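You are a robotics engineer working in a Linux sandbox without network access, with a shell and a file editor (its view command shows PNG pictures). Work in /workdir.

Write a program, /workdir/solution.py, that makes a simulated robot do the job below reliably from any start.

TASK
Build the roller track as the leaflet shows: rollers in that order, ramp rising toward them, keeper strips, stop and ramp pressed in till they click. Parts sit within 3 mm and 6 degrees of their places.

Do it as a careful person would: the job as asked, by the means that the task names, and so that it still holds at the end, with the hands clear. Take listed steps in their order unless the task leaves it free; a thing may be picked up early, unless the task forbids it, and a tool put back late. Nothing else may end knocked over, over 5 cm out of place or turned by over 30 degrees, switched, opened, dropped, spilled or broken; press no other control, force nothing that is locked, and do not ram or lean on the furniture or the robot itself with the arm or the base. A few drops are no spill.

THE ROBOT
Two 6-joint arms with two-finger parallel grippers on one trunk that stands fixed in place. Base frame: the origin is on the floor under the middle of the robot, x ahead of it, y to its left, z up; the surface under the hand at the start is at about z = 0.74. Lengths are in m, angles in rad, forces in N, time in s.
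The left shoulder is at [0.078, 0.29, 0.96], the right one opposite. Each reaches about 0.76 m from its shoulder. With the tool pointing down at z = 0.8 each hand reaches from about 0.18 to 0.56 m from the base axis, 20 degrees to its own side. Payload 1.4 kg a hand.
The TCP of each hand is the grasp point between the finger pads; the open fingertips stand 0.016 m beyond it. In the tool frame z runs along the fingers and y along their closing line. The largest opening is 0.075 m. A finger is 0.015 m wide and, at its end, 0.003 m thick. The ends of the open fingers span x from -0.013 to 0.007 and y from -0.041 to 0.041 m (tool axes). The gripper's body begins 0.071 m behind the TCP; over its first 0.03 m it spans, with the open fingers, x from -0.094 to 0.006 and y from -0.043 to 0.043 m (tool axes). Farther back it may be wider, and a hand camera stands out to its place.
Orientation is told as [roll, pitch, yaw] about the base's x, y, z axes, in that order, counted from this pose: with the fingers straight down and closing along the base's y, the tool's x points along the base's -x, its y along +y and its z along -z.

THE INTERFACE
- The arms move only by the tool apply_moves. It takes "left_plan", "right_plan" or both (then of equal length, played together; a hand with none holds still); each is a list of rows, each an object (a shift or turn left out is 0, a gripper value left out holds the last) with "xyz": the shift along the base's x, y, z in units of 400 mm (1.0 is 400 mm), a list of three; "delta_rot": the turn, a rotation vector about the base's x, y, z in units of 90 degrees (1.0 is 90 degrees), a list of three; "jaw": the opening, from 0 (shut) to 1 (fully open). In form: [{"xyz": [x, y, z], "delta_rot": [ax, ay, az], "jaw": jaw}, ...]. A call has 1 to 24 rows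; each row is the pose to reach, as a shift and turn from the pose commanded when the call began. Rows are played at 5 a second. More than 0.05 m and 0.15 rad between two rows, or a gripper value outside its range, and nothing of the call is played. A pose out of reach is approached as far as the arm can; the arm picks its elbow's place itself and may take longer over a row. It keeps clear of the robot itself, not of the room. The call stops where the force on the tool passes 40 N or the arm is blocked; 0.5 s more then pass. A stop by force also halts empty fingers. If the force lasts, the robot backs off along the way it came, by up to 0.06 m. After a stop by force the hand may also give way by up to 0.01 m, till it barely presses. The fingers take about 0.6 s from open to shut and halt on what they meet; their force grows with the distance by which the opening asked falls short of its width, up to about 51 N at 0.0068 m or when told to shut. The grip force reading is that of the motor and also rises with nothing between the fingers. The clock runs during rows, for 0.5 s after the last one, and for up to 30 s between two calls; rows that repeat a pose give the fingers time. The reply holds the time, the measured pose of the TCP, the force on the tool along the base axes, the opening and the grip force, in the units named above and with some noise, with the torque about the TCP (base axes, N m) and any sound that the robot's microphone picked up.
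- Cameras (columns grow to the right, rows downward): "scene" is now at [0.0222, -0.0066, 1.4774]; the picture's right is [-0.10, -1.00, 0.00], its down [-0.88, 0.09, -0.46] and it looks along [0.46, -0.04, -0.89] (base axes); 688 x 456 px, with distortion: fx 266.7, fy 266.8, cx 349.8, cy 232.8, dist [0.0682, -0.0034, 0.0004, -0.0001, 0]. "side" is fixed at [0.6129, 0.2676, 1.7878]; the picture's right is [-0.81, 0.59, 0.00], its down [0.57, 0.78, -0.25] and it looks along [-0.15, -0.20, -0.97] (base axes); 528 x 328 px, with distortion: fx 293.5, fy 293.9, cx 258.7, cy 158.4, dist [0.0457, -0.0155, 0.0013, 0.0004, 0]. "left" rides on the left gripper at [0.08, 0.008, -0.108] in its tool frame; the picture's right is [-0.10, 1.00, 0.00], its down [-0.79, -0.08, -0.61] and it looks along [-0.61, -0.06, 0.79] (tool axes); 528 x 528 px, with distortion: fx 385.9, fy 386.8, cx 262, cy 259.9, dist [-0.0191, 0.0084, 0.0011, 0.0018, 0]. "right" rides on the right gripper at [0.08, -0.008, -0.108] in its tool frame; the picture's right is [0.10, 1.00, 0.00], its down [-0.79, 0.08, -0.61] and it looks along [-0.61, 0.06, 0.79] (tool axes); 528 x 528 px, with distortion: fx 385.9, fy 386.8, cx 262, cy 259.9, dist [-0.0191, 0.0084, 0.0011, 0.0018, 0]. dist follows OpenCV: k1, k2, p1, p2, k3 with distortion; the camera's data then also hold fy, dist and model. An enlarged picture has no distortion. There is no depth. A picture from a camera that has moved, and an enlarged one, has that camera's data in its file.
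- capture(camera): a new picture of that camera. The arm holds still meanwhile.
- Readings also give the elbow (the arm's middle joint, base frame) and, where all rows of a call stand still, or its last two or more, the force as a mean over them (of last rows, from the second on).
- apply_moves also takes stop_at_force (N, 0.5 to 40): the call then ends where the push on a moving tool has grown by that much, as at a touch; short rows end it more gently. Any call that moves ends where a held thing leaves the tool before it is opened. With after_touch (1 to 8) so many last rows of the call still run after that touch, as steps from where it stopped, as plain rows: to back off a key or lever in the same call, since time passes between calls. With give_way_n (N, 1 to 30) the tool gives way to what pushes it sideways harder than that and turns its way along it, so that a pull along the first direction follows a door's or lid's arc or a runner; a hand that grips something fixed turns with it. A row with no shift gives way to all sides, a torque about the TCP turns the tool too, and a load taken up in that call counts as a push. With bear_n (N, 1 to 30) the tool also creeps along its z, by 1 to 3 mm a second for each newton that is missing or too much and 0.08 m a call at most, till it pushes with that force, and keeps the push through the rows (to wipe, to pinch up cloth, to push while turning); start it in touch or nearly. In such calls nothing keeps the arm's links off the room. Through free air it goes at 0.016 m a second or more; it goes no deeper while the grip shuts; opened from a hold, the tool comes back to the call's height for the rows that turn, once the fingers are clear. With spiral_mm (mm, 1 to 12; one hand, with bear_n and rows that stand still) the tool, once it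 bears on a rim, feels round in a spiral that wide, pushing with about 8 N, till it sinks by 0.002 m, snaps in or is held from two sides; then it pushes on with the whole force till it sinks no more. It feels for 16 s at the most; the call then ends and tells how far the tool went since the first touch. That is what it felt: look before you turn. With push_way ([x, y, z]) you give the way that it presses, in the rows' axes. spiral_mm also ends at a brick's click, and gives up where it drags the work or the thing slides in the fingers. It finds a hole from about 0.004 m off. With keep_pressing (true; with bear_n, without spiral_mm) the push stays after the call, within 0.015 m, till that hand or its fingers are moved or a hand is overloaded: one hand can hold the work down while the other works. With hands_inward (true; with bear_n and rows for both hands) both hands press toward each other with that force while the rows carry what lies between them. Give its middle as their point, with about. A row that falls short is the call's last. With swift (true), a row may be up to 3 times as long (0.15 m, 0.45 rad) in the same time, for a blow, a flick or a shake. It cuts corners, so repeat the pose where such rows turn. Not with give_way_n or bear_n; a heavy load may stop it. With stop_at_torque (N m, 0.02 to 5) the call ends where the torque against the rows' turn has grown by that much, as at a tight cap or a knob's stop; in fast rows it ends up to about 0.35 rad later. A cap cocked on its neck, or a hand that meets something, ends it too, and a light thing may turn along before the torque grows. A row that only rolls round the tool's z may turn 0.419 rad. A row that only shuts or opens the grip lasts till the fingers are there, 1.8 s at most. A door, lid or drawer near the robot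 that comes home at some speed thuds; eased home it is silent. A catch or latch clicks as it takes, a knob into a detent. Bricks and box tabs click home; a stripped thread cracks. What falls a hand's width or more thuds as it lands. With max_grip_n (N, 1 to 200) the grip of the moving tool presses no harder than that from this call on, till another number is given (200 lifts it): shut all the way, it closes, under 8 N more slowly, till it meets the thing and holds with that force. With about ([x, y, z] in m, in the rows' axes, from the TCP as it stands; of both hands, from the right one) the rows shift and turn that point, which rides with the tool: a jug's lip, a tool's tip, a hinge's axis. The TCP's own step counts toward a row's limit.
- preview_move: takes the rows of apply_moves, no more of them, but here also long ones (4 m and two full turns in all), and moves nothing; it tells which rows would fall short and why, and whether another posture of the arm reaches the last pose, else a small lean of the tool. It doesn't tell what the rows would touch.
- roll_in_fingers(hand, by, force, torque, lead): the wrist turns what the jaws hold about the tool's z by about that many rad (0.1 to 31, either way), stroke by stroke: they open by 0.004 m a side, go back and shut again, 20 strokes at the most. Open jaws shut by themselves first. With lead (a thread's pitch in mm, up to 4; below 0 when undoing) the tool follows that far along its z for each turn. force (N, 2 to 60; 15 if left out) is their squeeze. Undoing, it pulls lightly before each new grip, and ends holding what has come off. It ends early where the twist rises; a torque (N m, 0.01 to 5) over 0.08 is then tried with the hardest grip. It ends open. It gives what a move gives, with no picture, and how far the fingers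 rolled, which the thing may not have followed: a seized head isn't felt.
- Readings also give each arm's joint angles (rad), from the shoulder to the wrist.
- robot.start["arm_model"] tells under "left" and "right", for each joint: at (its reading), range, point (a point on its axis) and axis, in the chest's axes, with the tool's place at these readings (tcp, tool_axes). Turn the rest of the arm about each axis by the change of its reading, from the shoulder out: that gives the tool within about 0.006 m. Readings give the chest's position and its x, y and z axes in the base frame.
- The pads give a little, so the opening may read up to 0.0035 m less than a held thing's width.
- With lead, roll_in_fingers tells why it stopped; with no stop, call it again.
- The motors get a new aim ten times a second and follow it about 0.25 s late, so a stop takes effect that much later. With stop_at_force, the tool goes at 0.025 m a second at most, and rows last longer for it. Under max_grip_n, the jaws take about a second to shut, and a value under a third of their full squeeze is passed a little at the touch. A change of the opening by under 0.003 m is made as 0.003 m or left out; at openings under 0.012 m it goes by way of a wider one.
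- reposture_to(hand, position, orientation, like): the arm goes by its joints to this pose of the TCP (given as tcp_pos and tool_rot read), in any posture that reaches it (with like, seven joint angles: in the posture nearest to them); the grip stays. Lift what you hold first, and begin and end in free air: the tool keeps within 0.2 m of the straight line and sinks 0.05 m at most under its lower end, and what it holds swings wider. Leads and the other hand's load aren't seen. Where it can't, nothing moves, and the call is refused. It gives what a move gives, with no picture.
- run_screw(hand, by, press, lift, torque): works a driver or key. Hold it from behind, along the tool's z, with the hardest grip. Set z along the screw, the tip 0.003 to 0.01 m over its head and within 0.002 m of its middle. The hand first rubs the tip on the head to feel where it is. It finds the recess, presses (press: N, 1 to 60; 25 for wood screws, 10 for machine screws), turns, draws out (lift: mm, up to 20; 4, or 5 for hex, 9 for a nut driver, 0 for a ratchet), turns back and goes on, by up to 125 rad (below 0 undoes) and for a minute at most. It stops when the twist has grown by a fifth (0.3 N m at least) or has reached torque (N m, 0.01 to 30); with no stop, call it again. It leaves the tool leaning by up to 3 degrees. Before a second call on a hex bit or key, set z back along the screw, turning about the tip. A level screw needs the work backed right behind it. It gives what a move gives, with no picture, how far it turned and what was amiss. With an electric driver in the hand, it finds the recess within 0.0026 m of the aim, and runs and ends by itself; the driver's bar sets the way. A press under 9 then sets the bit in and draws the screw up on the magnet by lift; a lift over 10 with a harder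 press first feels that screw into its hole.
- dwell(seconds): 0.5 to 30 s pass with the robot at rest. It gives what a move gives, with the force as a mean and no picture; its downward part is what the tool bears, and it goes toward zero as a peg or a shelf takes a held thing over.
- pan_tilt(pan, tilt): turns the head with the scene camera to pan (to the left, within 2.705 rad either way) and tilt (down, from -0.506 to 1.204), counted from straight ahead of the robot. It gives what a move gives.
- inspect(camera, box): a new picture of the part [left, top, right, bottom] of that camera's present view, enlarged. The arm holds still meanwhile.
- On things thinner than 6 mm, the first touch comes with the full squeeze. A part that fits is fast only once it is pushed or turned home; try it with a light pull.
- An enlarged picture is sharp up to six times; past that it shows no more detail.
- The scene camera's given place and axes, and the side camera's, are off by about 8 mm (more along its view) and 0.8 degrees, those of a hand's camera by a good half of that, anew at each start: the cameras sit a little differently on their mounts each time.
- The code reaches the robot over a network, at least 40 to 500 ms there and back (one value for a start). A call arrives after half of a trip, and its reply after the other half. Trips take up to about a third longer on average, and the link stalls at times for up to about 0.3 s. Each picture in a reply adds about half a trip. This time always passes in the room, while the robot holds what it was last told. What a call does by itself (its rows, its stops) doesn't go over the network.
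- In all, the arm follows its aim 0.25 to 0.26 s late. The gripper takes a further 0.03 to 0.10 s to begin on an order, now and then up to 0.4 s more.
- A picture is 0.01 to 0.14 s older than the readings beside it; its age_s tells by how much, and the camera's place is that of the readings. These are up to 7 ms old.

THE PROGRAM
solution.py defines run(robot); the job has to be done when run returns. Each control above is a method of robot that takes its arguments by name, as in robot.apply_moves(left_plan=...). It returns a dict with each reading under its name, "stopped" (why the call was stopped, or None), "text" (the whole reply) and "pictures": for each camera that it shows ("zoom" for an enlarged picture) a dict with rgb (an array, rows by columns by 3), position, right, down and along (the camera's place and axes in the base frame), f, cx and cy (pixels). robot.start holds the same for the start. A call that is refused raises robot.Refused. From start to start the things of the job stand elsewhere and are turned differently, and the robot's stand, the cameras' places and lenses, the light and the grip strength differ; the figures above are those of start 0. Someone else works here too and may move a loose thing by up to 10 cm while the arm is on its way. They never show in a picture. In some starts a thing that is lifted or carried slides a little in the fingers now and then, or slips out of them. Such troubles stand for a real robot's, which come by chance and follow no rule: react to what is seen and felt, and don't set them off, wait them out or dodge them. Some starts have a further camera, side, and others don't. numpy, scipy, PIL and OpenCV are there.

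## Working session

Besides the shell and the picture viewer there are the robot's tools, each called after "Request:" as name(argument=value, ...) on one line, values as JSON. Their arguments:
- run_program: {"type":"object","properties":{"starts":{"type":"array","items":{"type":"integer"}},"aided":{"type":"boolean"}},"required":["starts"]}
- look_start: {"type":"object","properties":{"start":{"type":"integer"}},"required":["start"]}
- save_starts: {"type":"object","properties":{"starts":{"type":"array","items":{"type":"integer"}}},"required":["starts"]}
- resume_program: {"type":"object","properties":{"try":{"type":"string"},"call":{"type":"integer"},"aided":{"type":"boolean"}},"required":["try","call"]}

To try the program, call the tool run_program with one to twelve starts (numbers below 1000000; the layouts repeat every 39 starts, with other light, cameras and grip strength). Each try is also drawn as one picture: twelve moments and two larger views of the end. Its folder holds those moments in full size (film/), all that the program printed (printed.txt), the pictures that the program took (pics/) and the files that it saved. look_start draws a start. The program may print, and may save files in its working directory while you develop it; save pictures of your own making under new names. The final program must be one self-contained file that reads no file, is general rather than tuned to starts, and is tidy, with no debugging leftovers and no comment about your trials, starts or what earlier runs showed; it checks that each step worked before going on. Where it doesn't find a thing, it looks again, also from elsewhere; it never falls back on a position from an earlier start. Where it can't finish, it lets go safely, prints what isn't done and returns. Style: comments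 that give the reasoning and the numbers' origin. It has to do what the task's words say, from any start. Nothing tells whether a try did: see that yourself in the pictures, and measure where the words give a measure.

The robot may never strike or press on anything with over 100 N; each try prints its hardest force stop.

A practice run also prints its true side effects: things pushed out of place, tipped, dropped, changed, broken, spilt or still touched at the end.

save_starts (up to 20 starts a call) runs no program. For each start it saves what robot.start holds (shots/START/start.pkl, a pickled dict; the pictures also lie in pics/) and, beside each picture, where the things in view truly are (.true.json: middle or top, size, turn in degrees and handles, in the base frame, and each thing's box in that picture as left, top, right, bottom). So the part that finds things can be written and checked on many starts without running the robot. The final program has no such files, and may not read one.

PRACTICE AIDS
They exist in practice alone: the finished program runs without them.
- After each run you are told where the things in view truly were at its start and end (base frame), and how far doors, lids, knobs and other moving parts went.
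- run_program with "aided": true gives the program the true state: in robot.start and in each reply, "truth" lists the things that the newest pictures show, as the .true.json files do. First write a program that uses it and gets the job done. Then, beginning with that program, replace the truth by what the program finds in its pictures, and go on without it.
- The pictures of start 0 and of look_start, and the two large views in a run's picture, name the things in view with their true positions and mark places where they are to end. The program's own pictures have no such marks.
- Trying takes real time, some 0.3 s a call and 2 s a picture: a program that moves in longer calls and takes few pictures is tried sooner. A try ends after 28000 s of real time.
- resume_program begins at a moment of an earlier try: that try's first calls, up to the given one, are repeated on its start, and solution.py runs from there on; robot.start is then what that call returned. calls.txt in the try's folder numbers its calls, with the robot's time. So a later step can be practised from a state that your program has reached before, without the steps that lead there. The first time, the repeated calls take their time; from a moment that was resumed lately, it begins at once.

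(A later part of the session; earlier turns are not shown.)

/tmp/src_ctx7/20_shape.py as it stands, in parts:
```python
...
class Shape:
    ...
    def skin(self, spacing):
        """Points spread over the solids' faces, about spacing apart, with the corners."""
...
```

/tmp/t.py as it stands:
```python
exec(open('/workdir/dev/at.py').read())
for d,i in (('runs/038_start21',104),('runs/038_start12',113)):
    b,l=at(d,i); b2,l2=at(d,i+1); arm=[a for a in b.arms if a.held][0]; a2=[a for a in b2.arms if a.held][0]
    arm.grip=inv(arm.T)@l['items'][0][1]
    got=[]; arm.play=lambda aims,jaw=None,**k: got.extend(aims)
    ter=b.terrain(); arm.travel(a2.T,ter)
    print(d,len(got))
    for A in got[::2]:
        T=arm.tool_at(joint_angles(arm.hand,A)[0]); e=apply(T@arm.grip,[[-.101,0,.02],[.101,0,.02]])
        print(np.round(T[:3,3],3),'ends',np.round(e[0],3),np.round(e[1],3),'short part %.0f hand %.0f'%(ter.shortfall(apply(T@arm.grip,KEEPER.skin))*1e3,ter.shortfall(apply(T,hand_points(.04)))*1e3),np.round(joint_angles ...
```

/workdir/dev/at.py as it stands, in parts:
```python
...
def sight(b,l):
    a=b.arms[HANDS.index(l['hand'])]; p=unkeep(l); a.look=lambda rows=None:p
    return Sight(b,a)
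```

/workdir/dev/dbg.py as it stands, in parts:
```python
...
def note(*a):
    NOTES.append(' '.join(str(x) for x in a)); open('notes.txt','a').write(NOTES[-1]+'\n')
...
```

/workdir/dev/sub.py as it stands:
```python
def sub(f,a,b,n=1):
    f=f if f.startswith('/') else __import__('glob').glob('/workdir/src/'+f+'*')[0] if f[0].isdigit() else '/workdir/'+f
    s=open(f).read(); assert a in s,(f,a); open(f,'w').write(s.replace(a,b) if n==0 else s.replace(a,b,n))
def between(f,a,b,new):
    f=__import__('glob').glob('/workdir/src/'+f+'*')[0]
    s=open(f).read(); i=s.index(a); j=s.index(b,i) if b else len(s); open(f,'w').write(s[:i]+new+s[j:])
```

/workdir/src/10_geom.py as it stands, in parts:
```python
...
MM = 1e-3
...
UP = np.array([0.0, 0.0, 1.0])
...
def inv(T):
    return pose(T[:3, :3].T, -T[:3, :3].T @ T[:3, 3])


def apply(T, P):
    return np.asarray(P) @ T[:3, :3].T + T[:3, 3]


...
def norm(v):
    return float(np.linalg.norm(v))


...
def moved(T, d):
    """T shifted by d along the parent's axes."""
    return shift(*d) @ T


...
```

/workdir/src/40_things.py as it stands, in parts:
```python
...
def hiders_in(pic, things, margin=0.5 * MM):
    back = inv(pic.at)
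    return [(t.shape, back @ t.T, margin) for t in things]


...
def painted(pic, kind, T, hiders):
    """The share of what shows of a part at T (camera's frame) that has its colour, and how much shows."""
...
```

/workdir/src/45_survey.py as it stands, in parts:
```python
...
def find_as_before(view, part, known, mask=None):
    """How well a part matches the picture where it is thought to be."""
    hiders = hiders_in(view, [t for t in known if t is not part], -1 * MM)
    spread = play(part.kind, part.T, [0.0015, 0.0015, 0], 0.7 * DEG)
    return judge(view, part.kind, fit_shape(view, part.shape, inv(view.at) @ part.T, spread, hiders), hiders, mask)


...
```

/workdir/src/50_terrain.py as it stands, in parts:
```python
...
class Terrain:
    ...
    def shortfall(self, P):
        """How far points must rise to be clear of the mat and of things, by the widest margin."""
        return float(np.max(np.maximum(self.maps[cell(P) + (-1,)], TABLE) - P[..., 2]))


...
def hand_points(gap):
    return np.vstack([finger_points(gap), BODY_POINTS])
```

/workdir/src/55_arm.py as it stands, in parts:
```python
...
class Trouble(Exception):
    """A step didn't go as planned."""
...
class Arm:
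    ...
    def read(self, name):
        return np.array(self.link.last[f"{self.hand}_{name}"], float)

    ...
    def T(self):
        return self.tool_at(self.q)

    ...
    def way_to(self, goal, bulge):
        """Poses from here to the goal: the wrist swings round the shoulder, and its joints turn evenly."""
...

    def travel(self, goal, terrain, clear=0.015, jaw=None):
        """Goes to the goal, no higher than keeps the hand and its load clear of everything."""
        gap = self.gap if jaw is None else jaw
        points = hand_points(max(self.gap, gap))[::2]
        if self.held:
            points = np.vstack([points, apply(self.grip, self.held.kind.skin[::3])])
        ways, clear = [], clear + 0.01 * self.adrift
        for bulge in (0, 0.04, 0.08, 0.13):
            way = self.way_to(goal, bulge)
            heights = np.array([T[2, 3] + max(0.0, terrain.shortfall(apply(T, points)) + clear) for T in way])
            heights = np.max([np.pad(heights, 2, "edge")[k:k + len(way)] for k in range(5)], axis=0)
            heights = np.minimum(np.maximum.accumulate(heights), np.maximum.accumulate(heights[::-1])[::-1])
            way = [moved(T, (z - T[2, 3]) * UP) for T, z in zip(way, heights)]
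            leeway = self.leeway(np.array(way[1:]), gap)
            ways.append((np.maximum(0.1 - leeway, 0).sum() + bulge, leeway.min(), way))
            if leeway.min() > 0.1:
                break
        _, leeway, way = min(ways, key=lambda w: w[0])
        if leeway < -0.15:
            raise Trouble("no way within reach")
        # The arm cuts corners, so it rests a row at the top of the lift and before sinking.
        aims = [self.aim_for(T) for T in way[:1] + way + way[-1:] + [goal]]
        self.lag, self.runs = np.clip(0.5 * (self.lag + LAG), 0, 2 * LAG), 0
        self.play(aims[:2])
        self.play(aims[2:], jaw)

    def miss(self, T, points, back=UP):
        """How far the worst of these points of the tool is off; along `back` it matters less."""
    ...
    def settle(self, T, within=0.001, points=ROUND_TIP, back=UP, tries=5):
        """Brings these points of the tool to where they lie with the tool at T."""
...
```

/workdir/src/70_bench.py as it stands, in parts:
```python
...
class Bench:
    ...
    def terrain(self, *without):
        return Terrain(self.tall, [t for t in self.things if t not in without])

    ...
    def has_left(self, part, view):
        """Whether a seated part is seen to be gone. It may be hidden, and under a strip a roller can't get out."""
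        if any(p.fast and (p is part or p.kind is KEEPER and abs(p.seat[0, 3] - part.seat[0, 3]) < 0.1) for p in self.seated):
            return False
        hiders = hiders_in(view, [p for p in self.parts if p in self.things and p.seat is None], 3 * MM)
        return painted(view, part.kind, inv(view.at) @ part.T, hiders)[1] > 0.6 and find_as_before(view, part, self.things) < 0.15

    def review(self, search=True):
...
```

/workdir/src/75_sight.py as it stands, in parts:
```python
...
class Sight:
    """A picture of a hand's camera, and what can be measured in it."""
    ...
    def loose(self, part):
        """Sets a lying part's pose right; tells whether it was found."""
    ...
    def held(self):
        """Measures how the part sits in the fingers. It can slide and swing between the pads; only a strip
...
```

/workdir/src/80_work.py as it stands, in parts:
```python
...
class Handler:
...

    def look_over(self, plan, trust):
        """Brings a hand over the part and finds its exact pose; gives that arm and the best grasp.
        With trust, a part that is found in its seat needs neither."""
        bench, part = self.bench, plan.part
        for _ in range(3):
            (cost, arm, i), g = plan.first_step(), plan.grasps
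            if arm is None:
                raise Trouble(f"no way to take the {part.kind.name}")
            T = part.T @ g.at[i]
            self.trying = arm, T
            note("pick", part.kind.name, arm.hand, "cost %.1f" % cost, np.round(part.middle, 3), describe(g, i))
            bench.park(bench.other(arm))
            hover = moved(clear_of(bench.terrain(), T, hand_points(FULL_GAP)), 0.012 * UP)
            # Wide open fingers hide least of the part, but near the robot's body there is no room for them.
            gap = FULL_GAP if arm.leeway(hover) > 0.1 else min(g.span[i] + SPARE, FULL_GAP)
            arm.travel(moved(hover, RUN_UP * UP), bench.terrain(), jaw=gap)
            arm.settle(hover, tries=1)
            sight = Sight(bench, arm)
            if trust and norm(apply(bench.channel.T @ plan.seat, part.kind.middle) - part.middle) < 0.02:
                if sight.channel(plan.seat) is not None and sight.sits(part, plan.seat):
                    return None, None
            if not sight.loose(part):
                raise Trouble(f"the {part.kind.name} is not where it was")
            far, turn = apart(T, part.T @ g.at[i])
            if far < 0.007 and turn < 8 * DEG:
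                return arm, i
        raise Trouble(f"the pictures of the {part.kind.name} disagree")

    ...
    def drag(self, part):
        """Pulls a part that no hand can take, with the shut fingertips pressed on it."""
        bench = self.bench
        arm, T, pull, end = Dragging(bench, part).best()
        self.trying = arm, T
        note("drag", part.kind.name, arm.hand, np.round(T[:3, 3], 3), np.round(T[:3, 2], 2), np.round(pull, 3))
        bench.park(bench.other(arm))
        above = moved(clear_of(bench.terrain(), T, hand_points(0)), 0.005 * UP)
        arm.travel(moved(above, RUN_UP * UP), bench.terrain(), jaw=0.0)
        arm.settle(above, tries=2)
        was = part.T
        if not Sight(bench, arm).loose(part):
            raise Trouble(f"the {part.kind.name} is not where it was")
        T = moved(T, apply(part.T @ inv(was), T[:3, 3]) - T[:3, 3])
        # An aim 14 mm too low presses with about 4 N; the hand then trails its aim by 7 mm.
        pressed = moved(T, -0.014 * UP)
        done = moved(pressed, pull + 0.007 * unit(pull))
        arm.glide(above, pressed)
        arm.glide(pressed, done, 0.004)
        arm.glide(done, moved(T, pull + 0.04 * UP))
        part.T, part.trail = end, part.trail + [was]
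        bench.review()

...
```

View /tmp/m.png

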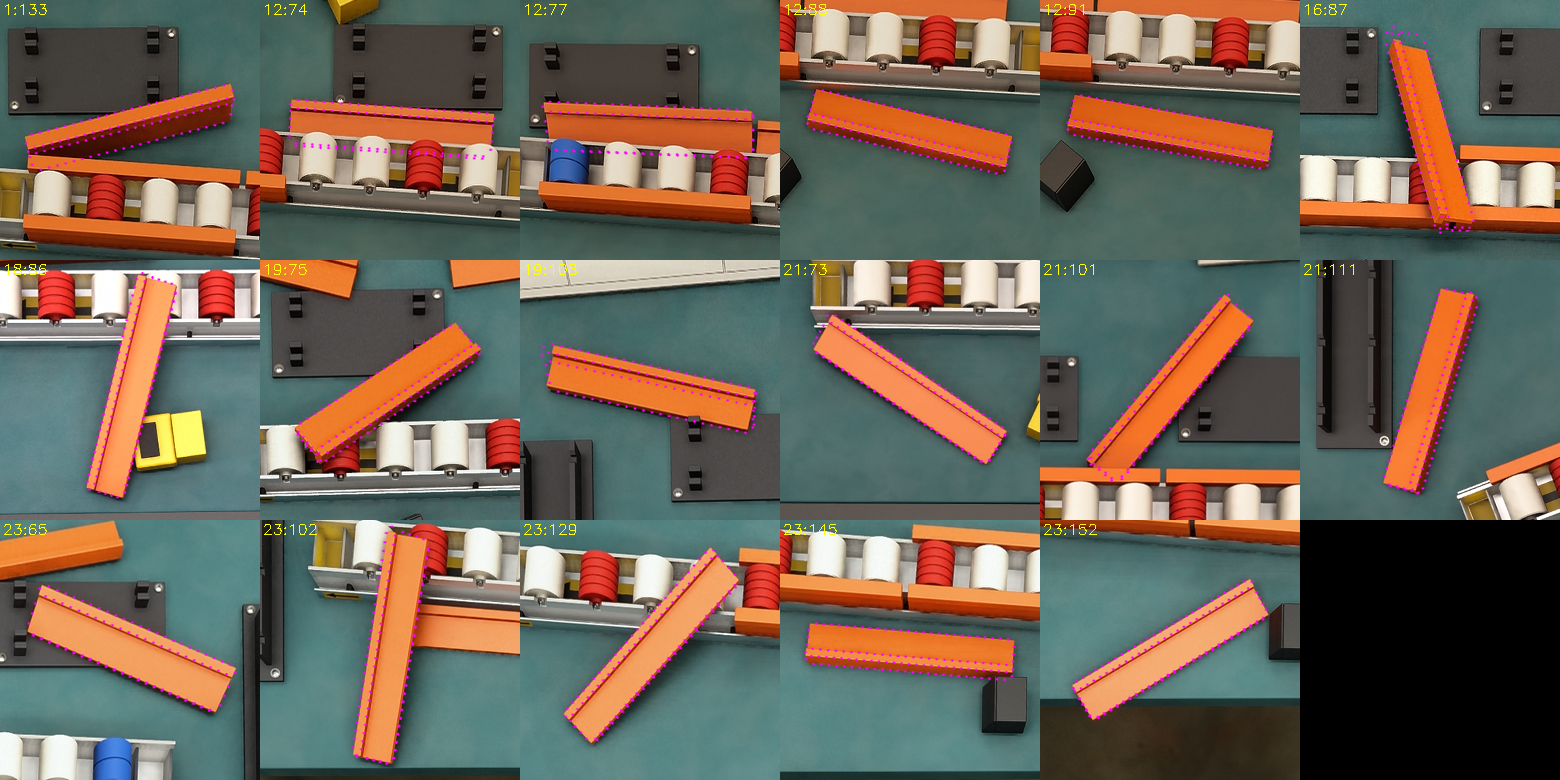

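```bash
cd /workdir; cat > /tmp/e.py <<'E'
exec(open('/workdir/dev/sub.py').read())
between('55','    def travel(self','        # The arm cuts corners','''    def travel(self, goal, terrain, clear=0.015, jaw=None):
        """Goes to the goal, no higher than keeps the hand and its load clear of everything."""
        gap = self.gap if jaw is None else jaw
        points = hand_points(max(self.gap, gap))[::2]
        # Reach permitting, there is room for a moving hand to sag by 12 mm, and for its load to swing by 17 degrees.
        sag = np.full(len(points), 0.012)
        if self.held:
            load = apply(self.grip, self.held.kind.skin[::3])
            points, sag = np.vstack([points, load]), np.r_[sag, 0.012 + 0.3 * np.linalg.norm(load, axis=1)]
        ways, clear = [], clear + 0.01 * self.adrift
        for share, bulge in product((1, 0.5, 0), (0, 0.04, 0.08, 0.13)):
            way = self.way_to(goal, bulge)
            lifts = [terrain.shortfall(apply(T, points) - np.outer(share * sag, UP)) + clear for T in way]
            heights = np.array(way)[:, 2, 3] + np.maximum(lifts, 0)
            heights = np.max([np.pad(heights, 2, "edge")[k:k + len(way)] for k in range(5)], axis=0)
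            heights = np.minimum(np.maximum.accumulate(heights), np.maximum.accumulate(heights[::-1])[::-1])
            way = [moved(T, (z - T[2, 3]) * UP) for T, z in zip(way, heights)]
            leeway = self.leeway(np.array(way[1:]), gap)
            cost = np.maximum(0.1 - leeway, 0).sum() + bulge + 1.5 * (1 - share) + 100 * (leeway.min() < -0.15)
            ways.append((cost, way, share))
            if leeway.min() > 0.1:
                break
        cost, way, share = min(ways, key=lambda w: w[0])
        if share < 1: note("   low travel", share, "%.2f" % cost)
        if cost > 100:
            raise Trouble("no way within reach")
''')
sub('70','''        hiders = hiders_in(view, [p for p in self.parts if p in self.things and p.seat is None], 3 * MM)
        return painted(view, part.kind, inv(view.at) @ part.T, hiders)[1] > 0.6 and find_as_before(view, part, self.things) < 0.15
''','''        hiders = hiders_in(view, [p for p in self.parts if p in self.things and p.seat is None], 15 * MM)
        return painted(view, part.kind, inv(view.at) @ part.T, hiders)[1] > 0.6 and find_as_before(view, part, self.things) < 0.15
''')
sub('80','''            if not sight.loose(part):
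                raise Trouble(f"the {part.kind.name} is not where it was")
            far, turn''','''            self.find(sight, part)
            far, turn''')
sub('80','''        if not Sight(bench, arm).loose(part):
            raise Trouble(f"the {part.kind.name} is not where it was")
''','''        self.find(Sight(bench, arm), part)
''')
sub('80','''    def look_over(self, plan, trust):''','''    def find(self, sight, part):
        """Sets a lying part's pose right. A low camera may have something in its way, so it also looks from higher up."""
        if not sight.loose(part):
            sight.arm.settle(moved(sight.tool, 0.055 * UP), tries=1)
            if not Sight(self.bench, sight.arm).loose(part):
                raise Trouble(f"the {part.kind.name} is not where it was")

    def look_over(self, plan, trust):''')
E
python3 /tmp/e.py; python3 /tmp/t.py | cut -c1-100 | awk 'NR%3==1'; for s in 1 2 16 19 20 23; do grep -B7 -E "^TROUBLE (the red roller doesn't|the keeper strip doesn't go|no way|a pose|stopped.*force)" runs/038_start$s/notes.txt | grep -E "^(pick|next|TROUBLE|   >>|   low|   sink|put| down| gap)" | tail -8 | cut -c1-150 | sed "s/^/$s /"; done
```

```text
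runs/038_start21 17
[ 0.456 -0.058  0.859] ends [ 0.558 -0.123  0.847] [ 0.391 -0.01   0.849] short part -54 hand -67 [0
[ 0.365 -0.02   0.87 ] ends [ 0.483 -0.042  0.854] [0.288 0.007 0.867] short part -58 hand -67 [0.51
[ 0.299 -0.01   0.864] ends [ 0.42  -0.001  0.857] [ 0.218 -0.001  0.858] short part -53 hand -75 [0
[0.542 0.049 0.89 ] ends [0.526 0.015 0.872] [0.543 0.216 0.87 ] short part -79 hand -86 [ 0.52  1.1
[0.491 0.019 0.887] ends [ 0.482 -0.016  0.865] [0.475 0.186 0.872] short part -71 hand -81 [ 0.52  
[ 0.438 -0.011  0.878] ends [ 0.438 -0.046  0.855] [0.407 0.154 0.863] short part -68 hand -77 [ 0.5
[ 0.385 -0.041  0.878] ends [ 0.392 -0.075  0.855] [0.34  0.121 0.86 ] short part -72 hand -114 [ 0.
[ 0.34  -0.066  0.878] ends [ 0.353 -0.098  0.856] [0.285 0.092 0.854] short part -99 hand -112 [ 0.
1 put away white roller [0.36  0.12  0.773] 0.6
1 TROUBLE no way on for the white roller
1    low [-1.1  1.   9.5] [ 1.9 -0.9  4.3]
1    low [-1.3  2.5 10.4] [0.5 0.2 2.5]
1 TROUBLE the keeper strip doesn't go in
1    low [  4.4 -12.3  35.5] [-3.8  1.3  4. ]
1    low [ 1.2 -4.3 25.8] [-3.6  2.6  3.7]
1 TROUBLE the keeper strip doesn't go in
2 pick keeper strip right cost 20.5 [ 0.648 -0.263  0.743] w38 tip[ 0  3 19] dir[-0.5  -0.87  0.  ] lean28
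2 TROUBLE no way to take the keeper strip
16 pick stop right cost 13.4 [ 0.232 -0.406  0.757] w43 tip[ 7  0 14] dir[ 0.97 -0.    0.26] lean0
16    >> 826 apply_moves right hand out of reach, approached as far as the arm can: row 1 (row 1: the arm would meet the robot's body; short by 0.004 m a
16 TROUBLE a pose is out of reach
20  down [-1.4 -1.5 -1.3] [-0.3  0.2  0.4] open 56
20  gap 35.0 of 36.2 force 58
20 put away blue roller [0.36  0.45  0.771] 0.6
20 TROUBLE no way on for the blue roller
20  gap 12.1 of 13.2 force 58
20 next goal cost 1.8 [ 0.411 -0.064  0.748]
20    >> 656 apply_moves stopped in row 9 (left hand): the force on the tool passed its limit at 40 N (the readings are from after the stop); the command
20 TROUBLE stopped in row 9 (left hand): the force on the tool passed its limit at 40 N (the readings are from after the stop); the commanded pose is now
```

```bash
cd /workdir; ls; ls dev; wc -l src/*; cat dev/build.sh; ls runs | tail -20
```

```text
dev
pics
runs
shots
solution.py
src
start0
at.py
base0.py
build.sh
cal.pkl
ch.pkl
ctx.sh
dbg.py
e1.py
e2.py
e3.py
e4.py
e5.py
ef.py
errmodel.py
f_bench.py
f_finger.py
f_parts.py
f_rack.py
fitdim.py
kin0.py
layouts.py
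lib.py
mont.py
multi.py
offline.py
old
picks.py
res.sh
show.py
sinks.py
strips.py
sub.py
sum.sh
summ.py
t.py
t_body.py
t_body2.py
t_body3.py
t_cream.py
t_drop.py
t_dropped.py
t_dropped2.py
t_fallen.py
t_fallen2.py
t_fp.py
t_held.py
t_job.py
t_lay.py
t_meet.py
t_meet2.py
t_meet3.py
t_pick.py
t_plan.py
t_rollers.py
t_sleek.py
t_stop.py
t_survey.py
t_views.py
x_1.py
x_10.py
x_2.py
x_3.py
x_4.py
x_5.py
x_6.py
x_7.py
x_8.py
x_9.py
x_cal.py
x_drop0.py
x_inject.py
x_res.py
x_run.py
   112 src/10_geom.py
    89 src/15_arm.py
   101 src/20_shape.py
   135 src/25_parts.py
   260 src/30_vision.py
   179 src/40_things.py
   321 src/45_survey.py
    95 src/50_terrain.py
   280 src/55_arm.py
    97 src/60_calibration.py
   123 src/62_grasps.py
   311 src/65_plan.py
   217 src/70_bench.py
   154 src/75_sight.py
   359 src/80_work.py
   151 src/90_job.py
  2984 total
#!/bin/bash
# build.sh [experiment.py]: src/* (+ experiment, which may redefine run) -> solution.py
cd /workdir; cat src/*.py > solution.py
for f in "$@"; do printf '\n\n' >> solution.py; cat $f >> solution.py; done
python3 -c "import ast;ast.parse(open('solution.py').read())"
035_start6
035_start7
035_start9
036_start0
036_start1
036_start3
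036_start8
037_start6
038_start1
038_start12
038_start16
038_start18
038_start19
038_start2
038_start20
038_start21
038_start23
038_start25
038_start3
038_start8
```

```bash
cd /workdir; cat src/10_geom.py src/15_arm.py src/20_shape.py src/25_parts.py
```

```text
from contextlib import suppress
from functools import cache, cached_property
from itertools import product

import cv2
import numpy as np
from scipy.ndimage import distance_transform_edt
from scipy.optimize import linear_sum_assignment
from scipy.spatial import ConvexHull
from scipy.spatial.transform import Rotation

MM = 1e-3
DEG = np.pi / 180
HANDS = ("left", "right")
SIDE = {"left": 1, "right": -1}
TABLE = 0.74
UP = np.array([0.0, 0.0, 1.0])
DOWN = np.diag([-1.0, 1.0, -1.0])  # tool axes at roll = pitch = yaw = 0


# ---------------------------------------------------------------- rigid motions

def rot(v):
    return cv2.Rodrigues(np.asarray(v, float))[0]


def rot_x(a):
    return rot([a, 0, 0])


def rot_y(a):
    return rot([0, a, 0])


def rot_z(a):
    return rot([0, 0, a])


def log_rot(R):
    return Rotation.from_matrix(R).as_rotvec()


def pose(R=None, p=(0, 0, 0)):
    T = np.eye(4)
    if R is not None:
        T[:3, :3] = R
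    T[:3, 3] = p
    return T


def shift(x, y, z):
    return pose(None, (x, y, z))


def inv(T):
    return pose(T[:3, :3].T, -T[:3, :3].T @ T[:3, 3])


def apply(T, P):
    return np.asarray(P) @ T[:3, :3].T + T[:3, 3]


def motion(v):
    """Pose from a small shift v[:3] and a turn v[3:]."""
    return pose(rot(v[3:]), v[:3])


def log_pose(T):
    return np.r_[T[:3, 3], log_rot(T[:3, :3])]


def skew(p):
    return np.array([[0, -p[2], p[1]], [p[2], 0, -p[0]], [-p[1], p[0], 0]])


def adjoint(T):
    """Carries a small motion from the frame T into T's parent frame."""
    R = T[:3, :3]
    return np.block([[R, skew(T[:3, 3]) @ R], [np.zeros((3, 3)), R]])


def unit(v):
    v = np.asarray(v, float)
    return v / np.maximum(np.linalg.norm(v, axis=-1, keepdims=True), 1e-12)


def norm(v):
    return float(np.linalg.norm(v))


def wrap(a):
    return (a + np.pi) % (2 * np.pi) - np.pi


def apart(A, B):
    """Distance and angle between two poses."""
    return norm(A[:3, 3] - B[:3, 3]), norm(log_rot(A[:3, :3] @ B[:3, :3].T))


def blend(A, B, t):
    turn = log_rot(B[:3, :3] @ A[:3, :3].T)
    return pose(rot(turn * t) @ A[:3, :3], A[:3, 3] + (B[:3, 3] - A[:3, 3]) * t)


def moved(T, d):
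    """T shifted by d along the parent's axes."""
    return shift(*d) @ T


def heading(v):
    return float(np.arctan2(v[1], v[0]))


# ---------------------------------------------------------------- the arm's geometry

# Ranges, and the joints' places at zero angles (from robot.start["arm_model"]; the same for both
# arms but mirrored).
Q_LOW = np.array([-2.583, -1.535, 0.035, -1.535, 0.035, -2.059])
Q_HIGH = np.array([3.019, 2.059, 3.054, 1.535, 3.106, 2.059])
UPPER_ARM, FOREARM, WRIST_LINK = 0.264, float(np.hypot(0.06, 0.245)), 0.074
WRIST_TO_TCP = np.array([0.044, 0.0, 0.1663])  # tool axes
LEAST_BEND = 0.12  # the elbow is never straightened further; that costs 1 mm of reach
WORKING_BEND = 0.38  # with the elbow straighter than this the readings stray by up to a centimetre


def chain(hand, q):
    """Tool pose, and a point on and the direction of each joint's axis, at joint angles q."""
    s = SIDE[hand]
    points = np.array([[0.06, 0.3 * s, 0.96], [0.08, 0.3 * s, 0.96], [0.08, 0.3 * s, 1.224],
                       [0.02, 0.3 * s, 1.469], [0.02, 0.3 * s, 1.543], [0.02, 0.3 * s, 1.543]])
    axes = np.array([[0, 0, -s], [0, 1, 0], [0, 1, 0], [0, 1, 0], [-s, 0, 0], [0, 1, 0]], float)
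    T = np.eye(4)
    for i in range(6):
        R = rot(axes[i] * q[i])
        T = T @ pose(R, points[i] - R @ points[i])
        points[i], axes[i] = apply(T, points[i]), T[:3, :3] @ axes[i]
    return T @ pose([[1, 0, 0], [0, 0, -s], [0, s, 0]], [0.064, 0.1337 * s, 1.543]), points, axes


def joint_angles(hand, T):
    """Joint angles for the tool poses T (..., 4, 4), elbow up, and how far the arm could still stretch."""
    s = SIDE[hand]
    R = T[..., :3, :3]
    W = T[..., :3, 3] - R @ WRIST_TO_TCP - [0.06, 0.3 * s, 0.96]
    swing = np.arctan2(W[..., 1], W[..., 0])
    c, n = np.cos(swing)[..., None], np.sin(swing)[..., None]
    outward, sideways, upward = c * R[..., 0, :] + n * R[..., 1, :], c * R[..., 1, :] - n * R[..., 0, :], R[..., 2, :]
    q5 = np.arccos(np.clip(-s * sideways[..., 2], -1, 1))
    pitch = np.arctan2(outward[..., 2], upward[..., 2]) % (2 * np.pi)
    out = np.hypot(W[..., 0], W[..., 1]) - 0.02 - WRIST_LINK * np.sin(pitch)
    high = W[..., 2] - WRIST_LINK * np.cos(pitch)
    span = np.hypot(out, high)
    bend = np.arccos(np.clip((span ** 2 - UPPER_ARM ** 2 - FOREARM ** 2) / (2 * UPPER_ARM * FOREARM), -1, np.cos(LEAST_BEND)))
    q2 = np.arctan2(out, high) - np.arctan2(FOREARM * np.sin(bend), UPPER_ARM + FOREARM * np.cos(bend))
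    q3 = bend + np.arctan2(0.06, 0.245)
    across = np.cos(pitch)[..., None] * outward - np.sin(pitch)[..., None] * upward
    q6 = s * np.arctan2(across[..., 1], across[..., 0])
    return np.stack([-s * swing, q2, q3, pitch - q2 - q3, q5, q6], -1), UPPER_ARM + FOREARM - MM - span


def tool_poses(hand, q):
    """The tool poses for many sets of joint angles q (..., 6)."""
    s, flat = SIDE[hand], q.reshape(-1, 6)
    leans = np.cumsum(flat[:, 1:4], axis=1) - [0, np.arctan2(0.06, 0.245), 0]
    out, high = 0.02 + np.sin(leans) @ (UPPER_ARM, FOREARM, WRIST_LINK), np.cos(leans) @ (UPPER_ARM, FOREARM, WRIST_LINK)
    T = np.tile(np.eye(4), (len(flat), 1, 1))
    T[:, :3, :3] = (Rotation.from_euler("ZYX", np.c_[-s * flat[:, 0], leans[:, 2], -s * flat[:, 4]]).as_matrix()
                    @ Rotation.from_rotvec(np.outer(flat[:, 5], [0, 1, 0])).as_matrix() @ [[1, 0, 0], [0, 0, -s], [0, s, 0]])
    T[:, :3, 3] = np.c_[0.06 + out * np.cos(flat[:, 0]), s * (0.3 - out * np.sin(flat[:, 0])), 0.96 + high] + T[:, :3, :3] @ WRIST_TO_TCP
    return T.reshape(q.shape[:-1] + (4, 4))


CAMERA = np.array([90, 0, -120]) * MM  # the middle of its housing, in tool axes
# The shut hand as balls (tool axes: x, y, z, radius; and the side on which each moves as the fingers open):
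# fingertips, the fingers' roots, the body's corners, camera and wrist.
HAND_BALLS = np.array([(x, side * y, z, radius, side * opens) for side in (1, -1) for x, y, z, radius, opens in (
    (0, 0, 10, 7, 1), (0, 12, -55, 12, 1), (-45, 12, -50, 12, 1), (-85, 12, -55, 13, 1), (0, 32, -78, 13, 0), (-85, 32, -78, 13, 0))]
    + [(*CAMERA / MM, 28, 0), (-44, 0, -166, 40, 0)]) * [MM, MM, MM, MM, 0.5]
DECK = np.array([0.163, 0.47, 0.865])  # the robot refuses to move a hand in here: x, y and z of the corner


def body_room(hand, T, q, gap):
    """How far hands at the poses T (joint angles q) stay from the deck, the head's post and the own upper arm."""
    balls = HAND_BALLS[:, :3] + np.multiply.outer(gap, np.outer(HAND_BALLS[:, 4], [0, 1, 0]))
    P = balls @ np.swapaxes(T[..., :3, :3], -1, -2) + T[..., None, :3, 3]
    swing, lean = -SIDE[hand] * q[..., :1], q[..., 1:2]
    outward = np.stack([np.cos(swing), np.sin(swing), 0 * swing], -1)
    along = outward * np.sin(lean)[..., None] + UP * np.cos(lean)[..., None]
    off = P - [0.06, 0.3 * SIDE[hand], 0.96] - 0.02 * outward
    off -= along * np.clip((off * along).sum(-1, keepdims=True), -0.03, UPPER_ARM)
    room = np.min([np.linalg.norm(off, axis=-1) - 0.045, np.hypot(P[..., 0], P[..., 1]) - 0.06,
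                   np.max([P[..., 0] - DECK[0], np.abs(P[..., 1]) - DECK[1], P[..., 2] - DECK[2]], axis=0)], axis=0)
    return (room - HAND_BALLS[:, 3]).min(-1)


def gravity_torques(hand, q):
    """The joints' loads (N m) under guessed link masses; only their trend with posture matters."""
    T, P, A = chain(hand, q)
    masses = np.array([0, 1.2, 1.0, 0.4, 0.35, 0.8])
    centres = np.vstack([P[0], (P[1:4] + P[2:5]) / 2, P[4], apply(T, [-0.03, 0, -0.09])])
    return np.array([np.cross(masses[i:] @ (centres[i:] - P[i]), -9.81 * UP) @ A[i] for i in range(6)])

# ---------------------------------------------------------------- shapes

def box(x0, x1, y0, y1, z0, z1):
    return np.array([[x, y, z] for x in (x0, x1) for y in (y0, y1) for z in (z0, z1)], float)


def prism(xz, y0, y1):
    return np.array([[x, y, z] for x, z in xz for y in (y0, y1)], float)


def drum(radius, y0, y1, facets):
    angles = (np.arange(facets) + 0.5) * 2 * np.pi / facets
    return prism(radius * np.c_[np.cos(angles), np.sin(angles)], y0, y1)


def face_planes(V):
    E = ConvexHull(V).equations
    return E[np.unique(np.round(E, 5) + 0.0, axis=0, return_index=True)[1]]


class Shape:
    """A thing as convex solids (they hide and collide) and edges (they show in pictures).

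    All is given in mm. An edge may be rounded: then it is the axis of the rounding,
    and the outline that a camera sees lies one radius beside it.
    """

    def __init__(self):
        self.corners, self.planes, self.edges = [], [], []

    def solid(self, V):
        self.corners.append(V * MM)
        self.planes.append(face_planes(V * MM))

    def line(self, a, b, weight=1.0):
        self.edges.append(np.r_[np.multiply(a, MM), np.multiply(b, MM), np.zeros(7), weight, weight])

    def path(self, points, weight=1.0):
            self.line(a, b, weight)

    def body(self, V, radius=0.0, crease=0.5, keep=None):
        """A convex solid with its own edges; crease weighs those inside its outline."""
        self.solid(V)
        planes = face_planes(V)
        on = np.abs(V @ planes[:, :3].T + planes[:, 3]) < 1e-3
        core = np.array([v + np.linalg.lstsq(planes[o, :3], np.full(o.sum(), -radius), rcond=None)[0]
                         for v, o in zip(V, on)])
        for i in range(len(V)):
            for j in range(i):
                faces = np.flatnonzero(on[i] & on[j])
                if len(faces) == 2 and (keep is None or keep(V[i], V[j])):
                    n1, n2 = planes[faces, :3]
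                    inner = crease if n1 @ n2 < 0.85 else 0.0  # facets of a round face don't show
                    self.edges.append(np.r_[core[i] * MM, core[j] * MM, n1, n2, radius * MM, 1.0, inner])

    def done(self):
        self.edges = np.array(self.edges).reshape(-1, 15)
        self.hull = np.vstack(self.corners)
        self.centres = np.array([V.mean(0) for V in self.corners])
        self.radii = np.array([np.linalg.norm(V - V.mean(0), axis=1).max() for V in self.corners])
        return self

    def skin(self, spacing):
        """Points spread over the solids' faces, about spacing apart, with the corners."""
        points = [self.hull]
        for V, E in zip(self.corners, self.planes):
            for plane in E:
                face = V[np.abs(V @ plane[:3] + plane[3]) < 2e-5]
                axes = np.linalg.svd(face - face.mean(0))[2][:2]
                flat = (face - face[0]) @ axes.T
                a, b = [np.linspace(lo, hi, int((hi - lo) / spacing) + 2) for lo, hi in zip(flat.min(0), flat.max(0))]
                P = face[0] + np.stack(np.meshgrid(a, b), -1).reshape(-1, 2) @ axes
                points.append(P[(P @ E[:, :3].T + E[:, 3]).max(1) < 2e-5])
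                ring = face[cv2.convexHull(flat.astype(np.float32), returnPoints=False)[:, 0]]
                points += [np.linspace(p, q, int(norm(q - p) / spacing) + 2) for p, q in zip(ring, np.roll(ring, 1, 0))]
        P = np.vstack(points)
        P = P[self.gap(P) > -0.2 * MM]
        return P[np.unique(np.round(P / (0.6 * spacing)), axis=0, return_index=True)[1]]

    def hides(self, P, eye, margin):
        """Which of the points P lie behind this shape, grown by margin, as seen from eye."""
        hidden = np.zeros(len(P), bool)
        ray = eye - P
        length = np.einsum("ij,ij->i", ray, ray)
        for E, c, r in zip(self.planes, self.centres, self.radii):
            t = np.clip(np.einsum("ij,ij->i", c - P, ray) / length, 0, 1)
            off = P + ray * t[:, None] - c
            near = np.flatnonzero((np.einsum("ij,ij->i", off, off) < (r + 2 * abs(margin)) ** 2) & ~hidden)
            if len(near):
                a = P[near] @ E[:, :3].T + E[:, 3] - margin
                b = ray[near] @ E[:, :3].T + 1e-12
                t = -a / b
                hidden[near] = np.where(b < 0, t, 0).max(1).clip(0) < np.where(b > 0, t, 1).min(1).clip(None, 1)
        return hidden

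    def gap(self, P):
        """Distance of each point from the shape (a lower bound near edges; below 0 inside)."""
        return np.min([(P @ E[:, :3].T + E[:, 3]).max(1) for E in self.planes], axis=0)


# The parts' sizes, in mm, are measured from enlarged pictures of them.
# Channel frame: origin on the mat under its middle, the arrow points along -x.
NOTCHES = (np.arange(8) - 3.5) * 52


def make_channel():
    s = Shape()
    s.solid(box(-240, 240, -34, 34, 0, 3))
    top = [(-240, 32)]
    for x in NOTCHES:
        top += [(x - 6, 32), (x - 3.4, 29), (x - 3.4, 22), (x + 3.4, 22), (x + 3.4, 29), (x + 6, 32)]
    top.append((240, 32))
    ends = [[(-240, 0), (-240, 32)]]
    for x in NOTCHES:
        ends += [[(x - 3.4, 0), (x - 3.4, 29), (x - 6, 32)], [(x + 3.4, 0), (x + 3.4, 29), (x + 6, 32)]]
    ends.append([(240, 0), (240, 32)])
    for k in (1, -1):
        s.solid(np.array([[x, k * y, z] for x in (-240, 240)
                          for y, z in ((31, 0), (31, 11), (32.4, 14), (34, 14), (34, 0))], float))
        s.solid(box(-240, 240, 22 * k, 25 * k, 0, 22))
        for a, b in zip(ends[::2], ends[1::2]):
            s.solid(prism(a + b, 22 * k, 25 * k))
        for y in (22 * k, 25 * k):
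            # Short edges are all that fixes the place along the channel, so they weigh more.
            for (x0, z0), (x1, z1) in zip(top, top[1:]):
                s.line((x0, y, z0), (x1, y, z1), 1.0 if abs(x1 - x0) > 10 else 2.0)
            s.line((-240, y, 3), (240, y, 3), 0.6)
        for x, z in top:
            s.line((x, 22 * k, z), (x, 25 * k, z), 2.0)
        s.line((-240, 34 * k, 14), (240, 34 * k, 14))
        s.line((-240, 32.4 * k, 14), (240, 32.4 * k, 14), 0.4)
        s.line((-240, 34 * k, 0), (240, 34 * k, 0), 0.3)
        for x in (-206, 0, 206):  # roofed blocks in the groove; a strip goes between two of them
            s.solid(prism([(x - 2, 0), (x - 2, 17), (x, 21), (x + 2, 17), (x + 2, 0)], 25 * k, 31 * k))
        for x in (-240, 240):
            s.path([(x, k * y, z) for y, z in ((34, 0), (34, 14), (32.4, 14))])
            s.path([(x, k * y, z) for y, z in ((31, 3), (25, 3), (25, 32))], 2.0)
            s.line((x, 22 * k, 32), (x, 22 * k, 24), 2.0)
    for x0 in (-240, -213, 204, 237):
        s.solid(box(x0, x0 + 3, -22, 22, 0, 24))
        for x in (x0, x0 + 3):
            s.line((x, -22, 24), (x, 22, 24), 1.5)
            s.line((x, -22, 3), (x, 22, 3), 1.0 if abs(x) < 240 else 0.0)
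    s.path([(-200, -15, 3.2), (-200, 15, 3.2), (-80.3, 15, 3.2), (-80.3, -15, 3.2), (-200, -15, 3.2)])
    return s.done()


def make_roller():
    """Origin in its middle, axle along y."""
    s = Shape()
    s.body(drum(18.08, -20, 20, 24), 1.0, 0.3)
    s.solid(drum(7, -21.5, 21.5, 8))
    s.body(drum(3, -24, 24, 8), 0.0, 0.3)
    return s.done()


def make_strip():
    """Origin under the middle of the web, length along x, head up."""
    s = Shape()
    s.body(box(-101, 101, -2.6, 2.6, 0, 30), 0.9, 0.4)
    s.body(box(-101, 101, -6.6, 6.6, 30, 38), 0.9, 0.4)
    s.edges = [np.r_[e[:13], e[13:] * (1 if abs(e[3] - e[0]) > 0.1 else 3)] for e in s.edges]
    return s.done()


def make_stop():
    """Origin under the middle of the foot; a rubber pad on each face."""
    s = Shape()
    s.body(box(-11.5, 11.5, -21.6, 21.6, 0, 29.2), 0.5, 0.4)
    # The head's lower edges don't show against the foot.
    s.body(box(-9.5, 9.5, -25, 25, 29.2, 70), 3.6, 0.2, lambda a, b: max(a[2], b[2]) > 30)
    s.solid(box(-10.4, 10.4, -17, 17, 45.6, 64))
    for x in (-10.4, 10.4):
        s.path([(x, y, z) for y, z in ((-17, 45.6), (17, 45.6), (17, 64), (-17, 64), (-17, 45.6))], 0.7)
    s.edges = [np.r_[e[:13], e[13:] * (1.5 if abs(e[3] - e[0]) > 0.005 else 1)] for e in s.edges]
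    return s.done()


def make_ramp():
    """Origin under its middle, the high side facing -x."""
    s = Shape()
    s.body(prism([(-14.6, 0), (14.6, 0), (14.6, 29.7), (-14.6, 41)], -21.6, 21.6), 0.7, 0.35)
    return s.done()


RACK_SEATS = [(x, 0, 23) for x in (-99, -33, 33, 99)]
HOLDER_SLOTS = (-25, 25)


def make_rack(full):
    """The rollers lie across it."""
    s = Shape()
    s.body(box(-130, 130, -36.1, 36.1, 0, 4), 0.8, 0.2)
    for k in (1, -1):
        s.body(box(-115, 115, 22 * k, 27 * k, 4, 26), 0.0, 0.3)
    for seat in RACK_SEATS * full:
        s.body(drum(18.08, -20, 20, 24) + seat, 1.0, 0.2)
    return s.done()


def make_holder():
    s = Shape()
    s.body(box(-42.2, 42.2, -85.3, 85.3, 0, 4), 0.8, 0.2)
    for x in HOLDER_SLOTS:
        for j, k in ((1, 1), (1, -1), (-1, 1), (-1, -1)):
            s.body(box(x + 3.4 * j, x + 8.8 * j, 54 * k, 66 * k, 4, 15.5), 0.7, 0.4)
    return s.done()


CHANNEL, ROLLER, STRIP, STOP, RAMP = make_channel(), make_roller(), make_strip(), make_stop(), make_ramp()
RACK, FULL_RACK, HOLDER = make_rack(False), make_rack(True), make_holder()

# A finger's sections in the tool frame: z, x from, x to, y from, y to (y from the pad's plane).
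FINGER = [(15.8, -7, 5.7, 0, 2.7), (-12.5, -30.6, 7, 0.8, 6.6), (-34, -56, 8.1, 1.8, 14.4),
          (-48, -95, 8.7, 2.4, 23), (-71, -95, 9.3, 2.8, 23)]
TIP = FINGER[0][0] * MM
FULL_GAP = 0.075


def make_gripper(gap):
    """Fingers, body, motor and camera. Its edges are the fingers' outline as their own camera sees it."""
    s = Shape()
    g = gap / 2 / MM
    for k in (1, -1):
        cuts = [[[x, k * (g + y), z] for x in (x0, x1) for y in (y0, y1)] for z, x0, x1, y0, y1 in FINGER]
        for a, b in zip(cuts, cuts[1:]):
            s.solid(np.array(a + b))
        s.path([(x, k * (g + y), z) for x, y, z in ((-7, 0, 15.8), (5.7, 0, 15.8), (5.7, 2.7, 15.8))], 2.0)
        s.path([(x, k * (g + y), z) for x, y, z in ((5.7, 2.7, 15.8), (7, 6.6, -12.5), (9.1, 22.1, -55.3))])
        s.path([(x, k * (g + y), z) for x, y, z in ((-7, 0, 15.8), (-30.6, 0.8, -12.5), (-39, 1.3, -22.6))])
    s.solid(box(-95, 9, -43, 43, -88, -61))
    s.solid(drum(32, -200, -88, 8)[:, [0, 2, 1]] - [44, 0, 0])
    s.solid(box(9, 108, -22, 22, -140, -98))  # the camera on its rod
    return s.done()
```

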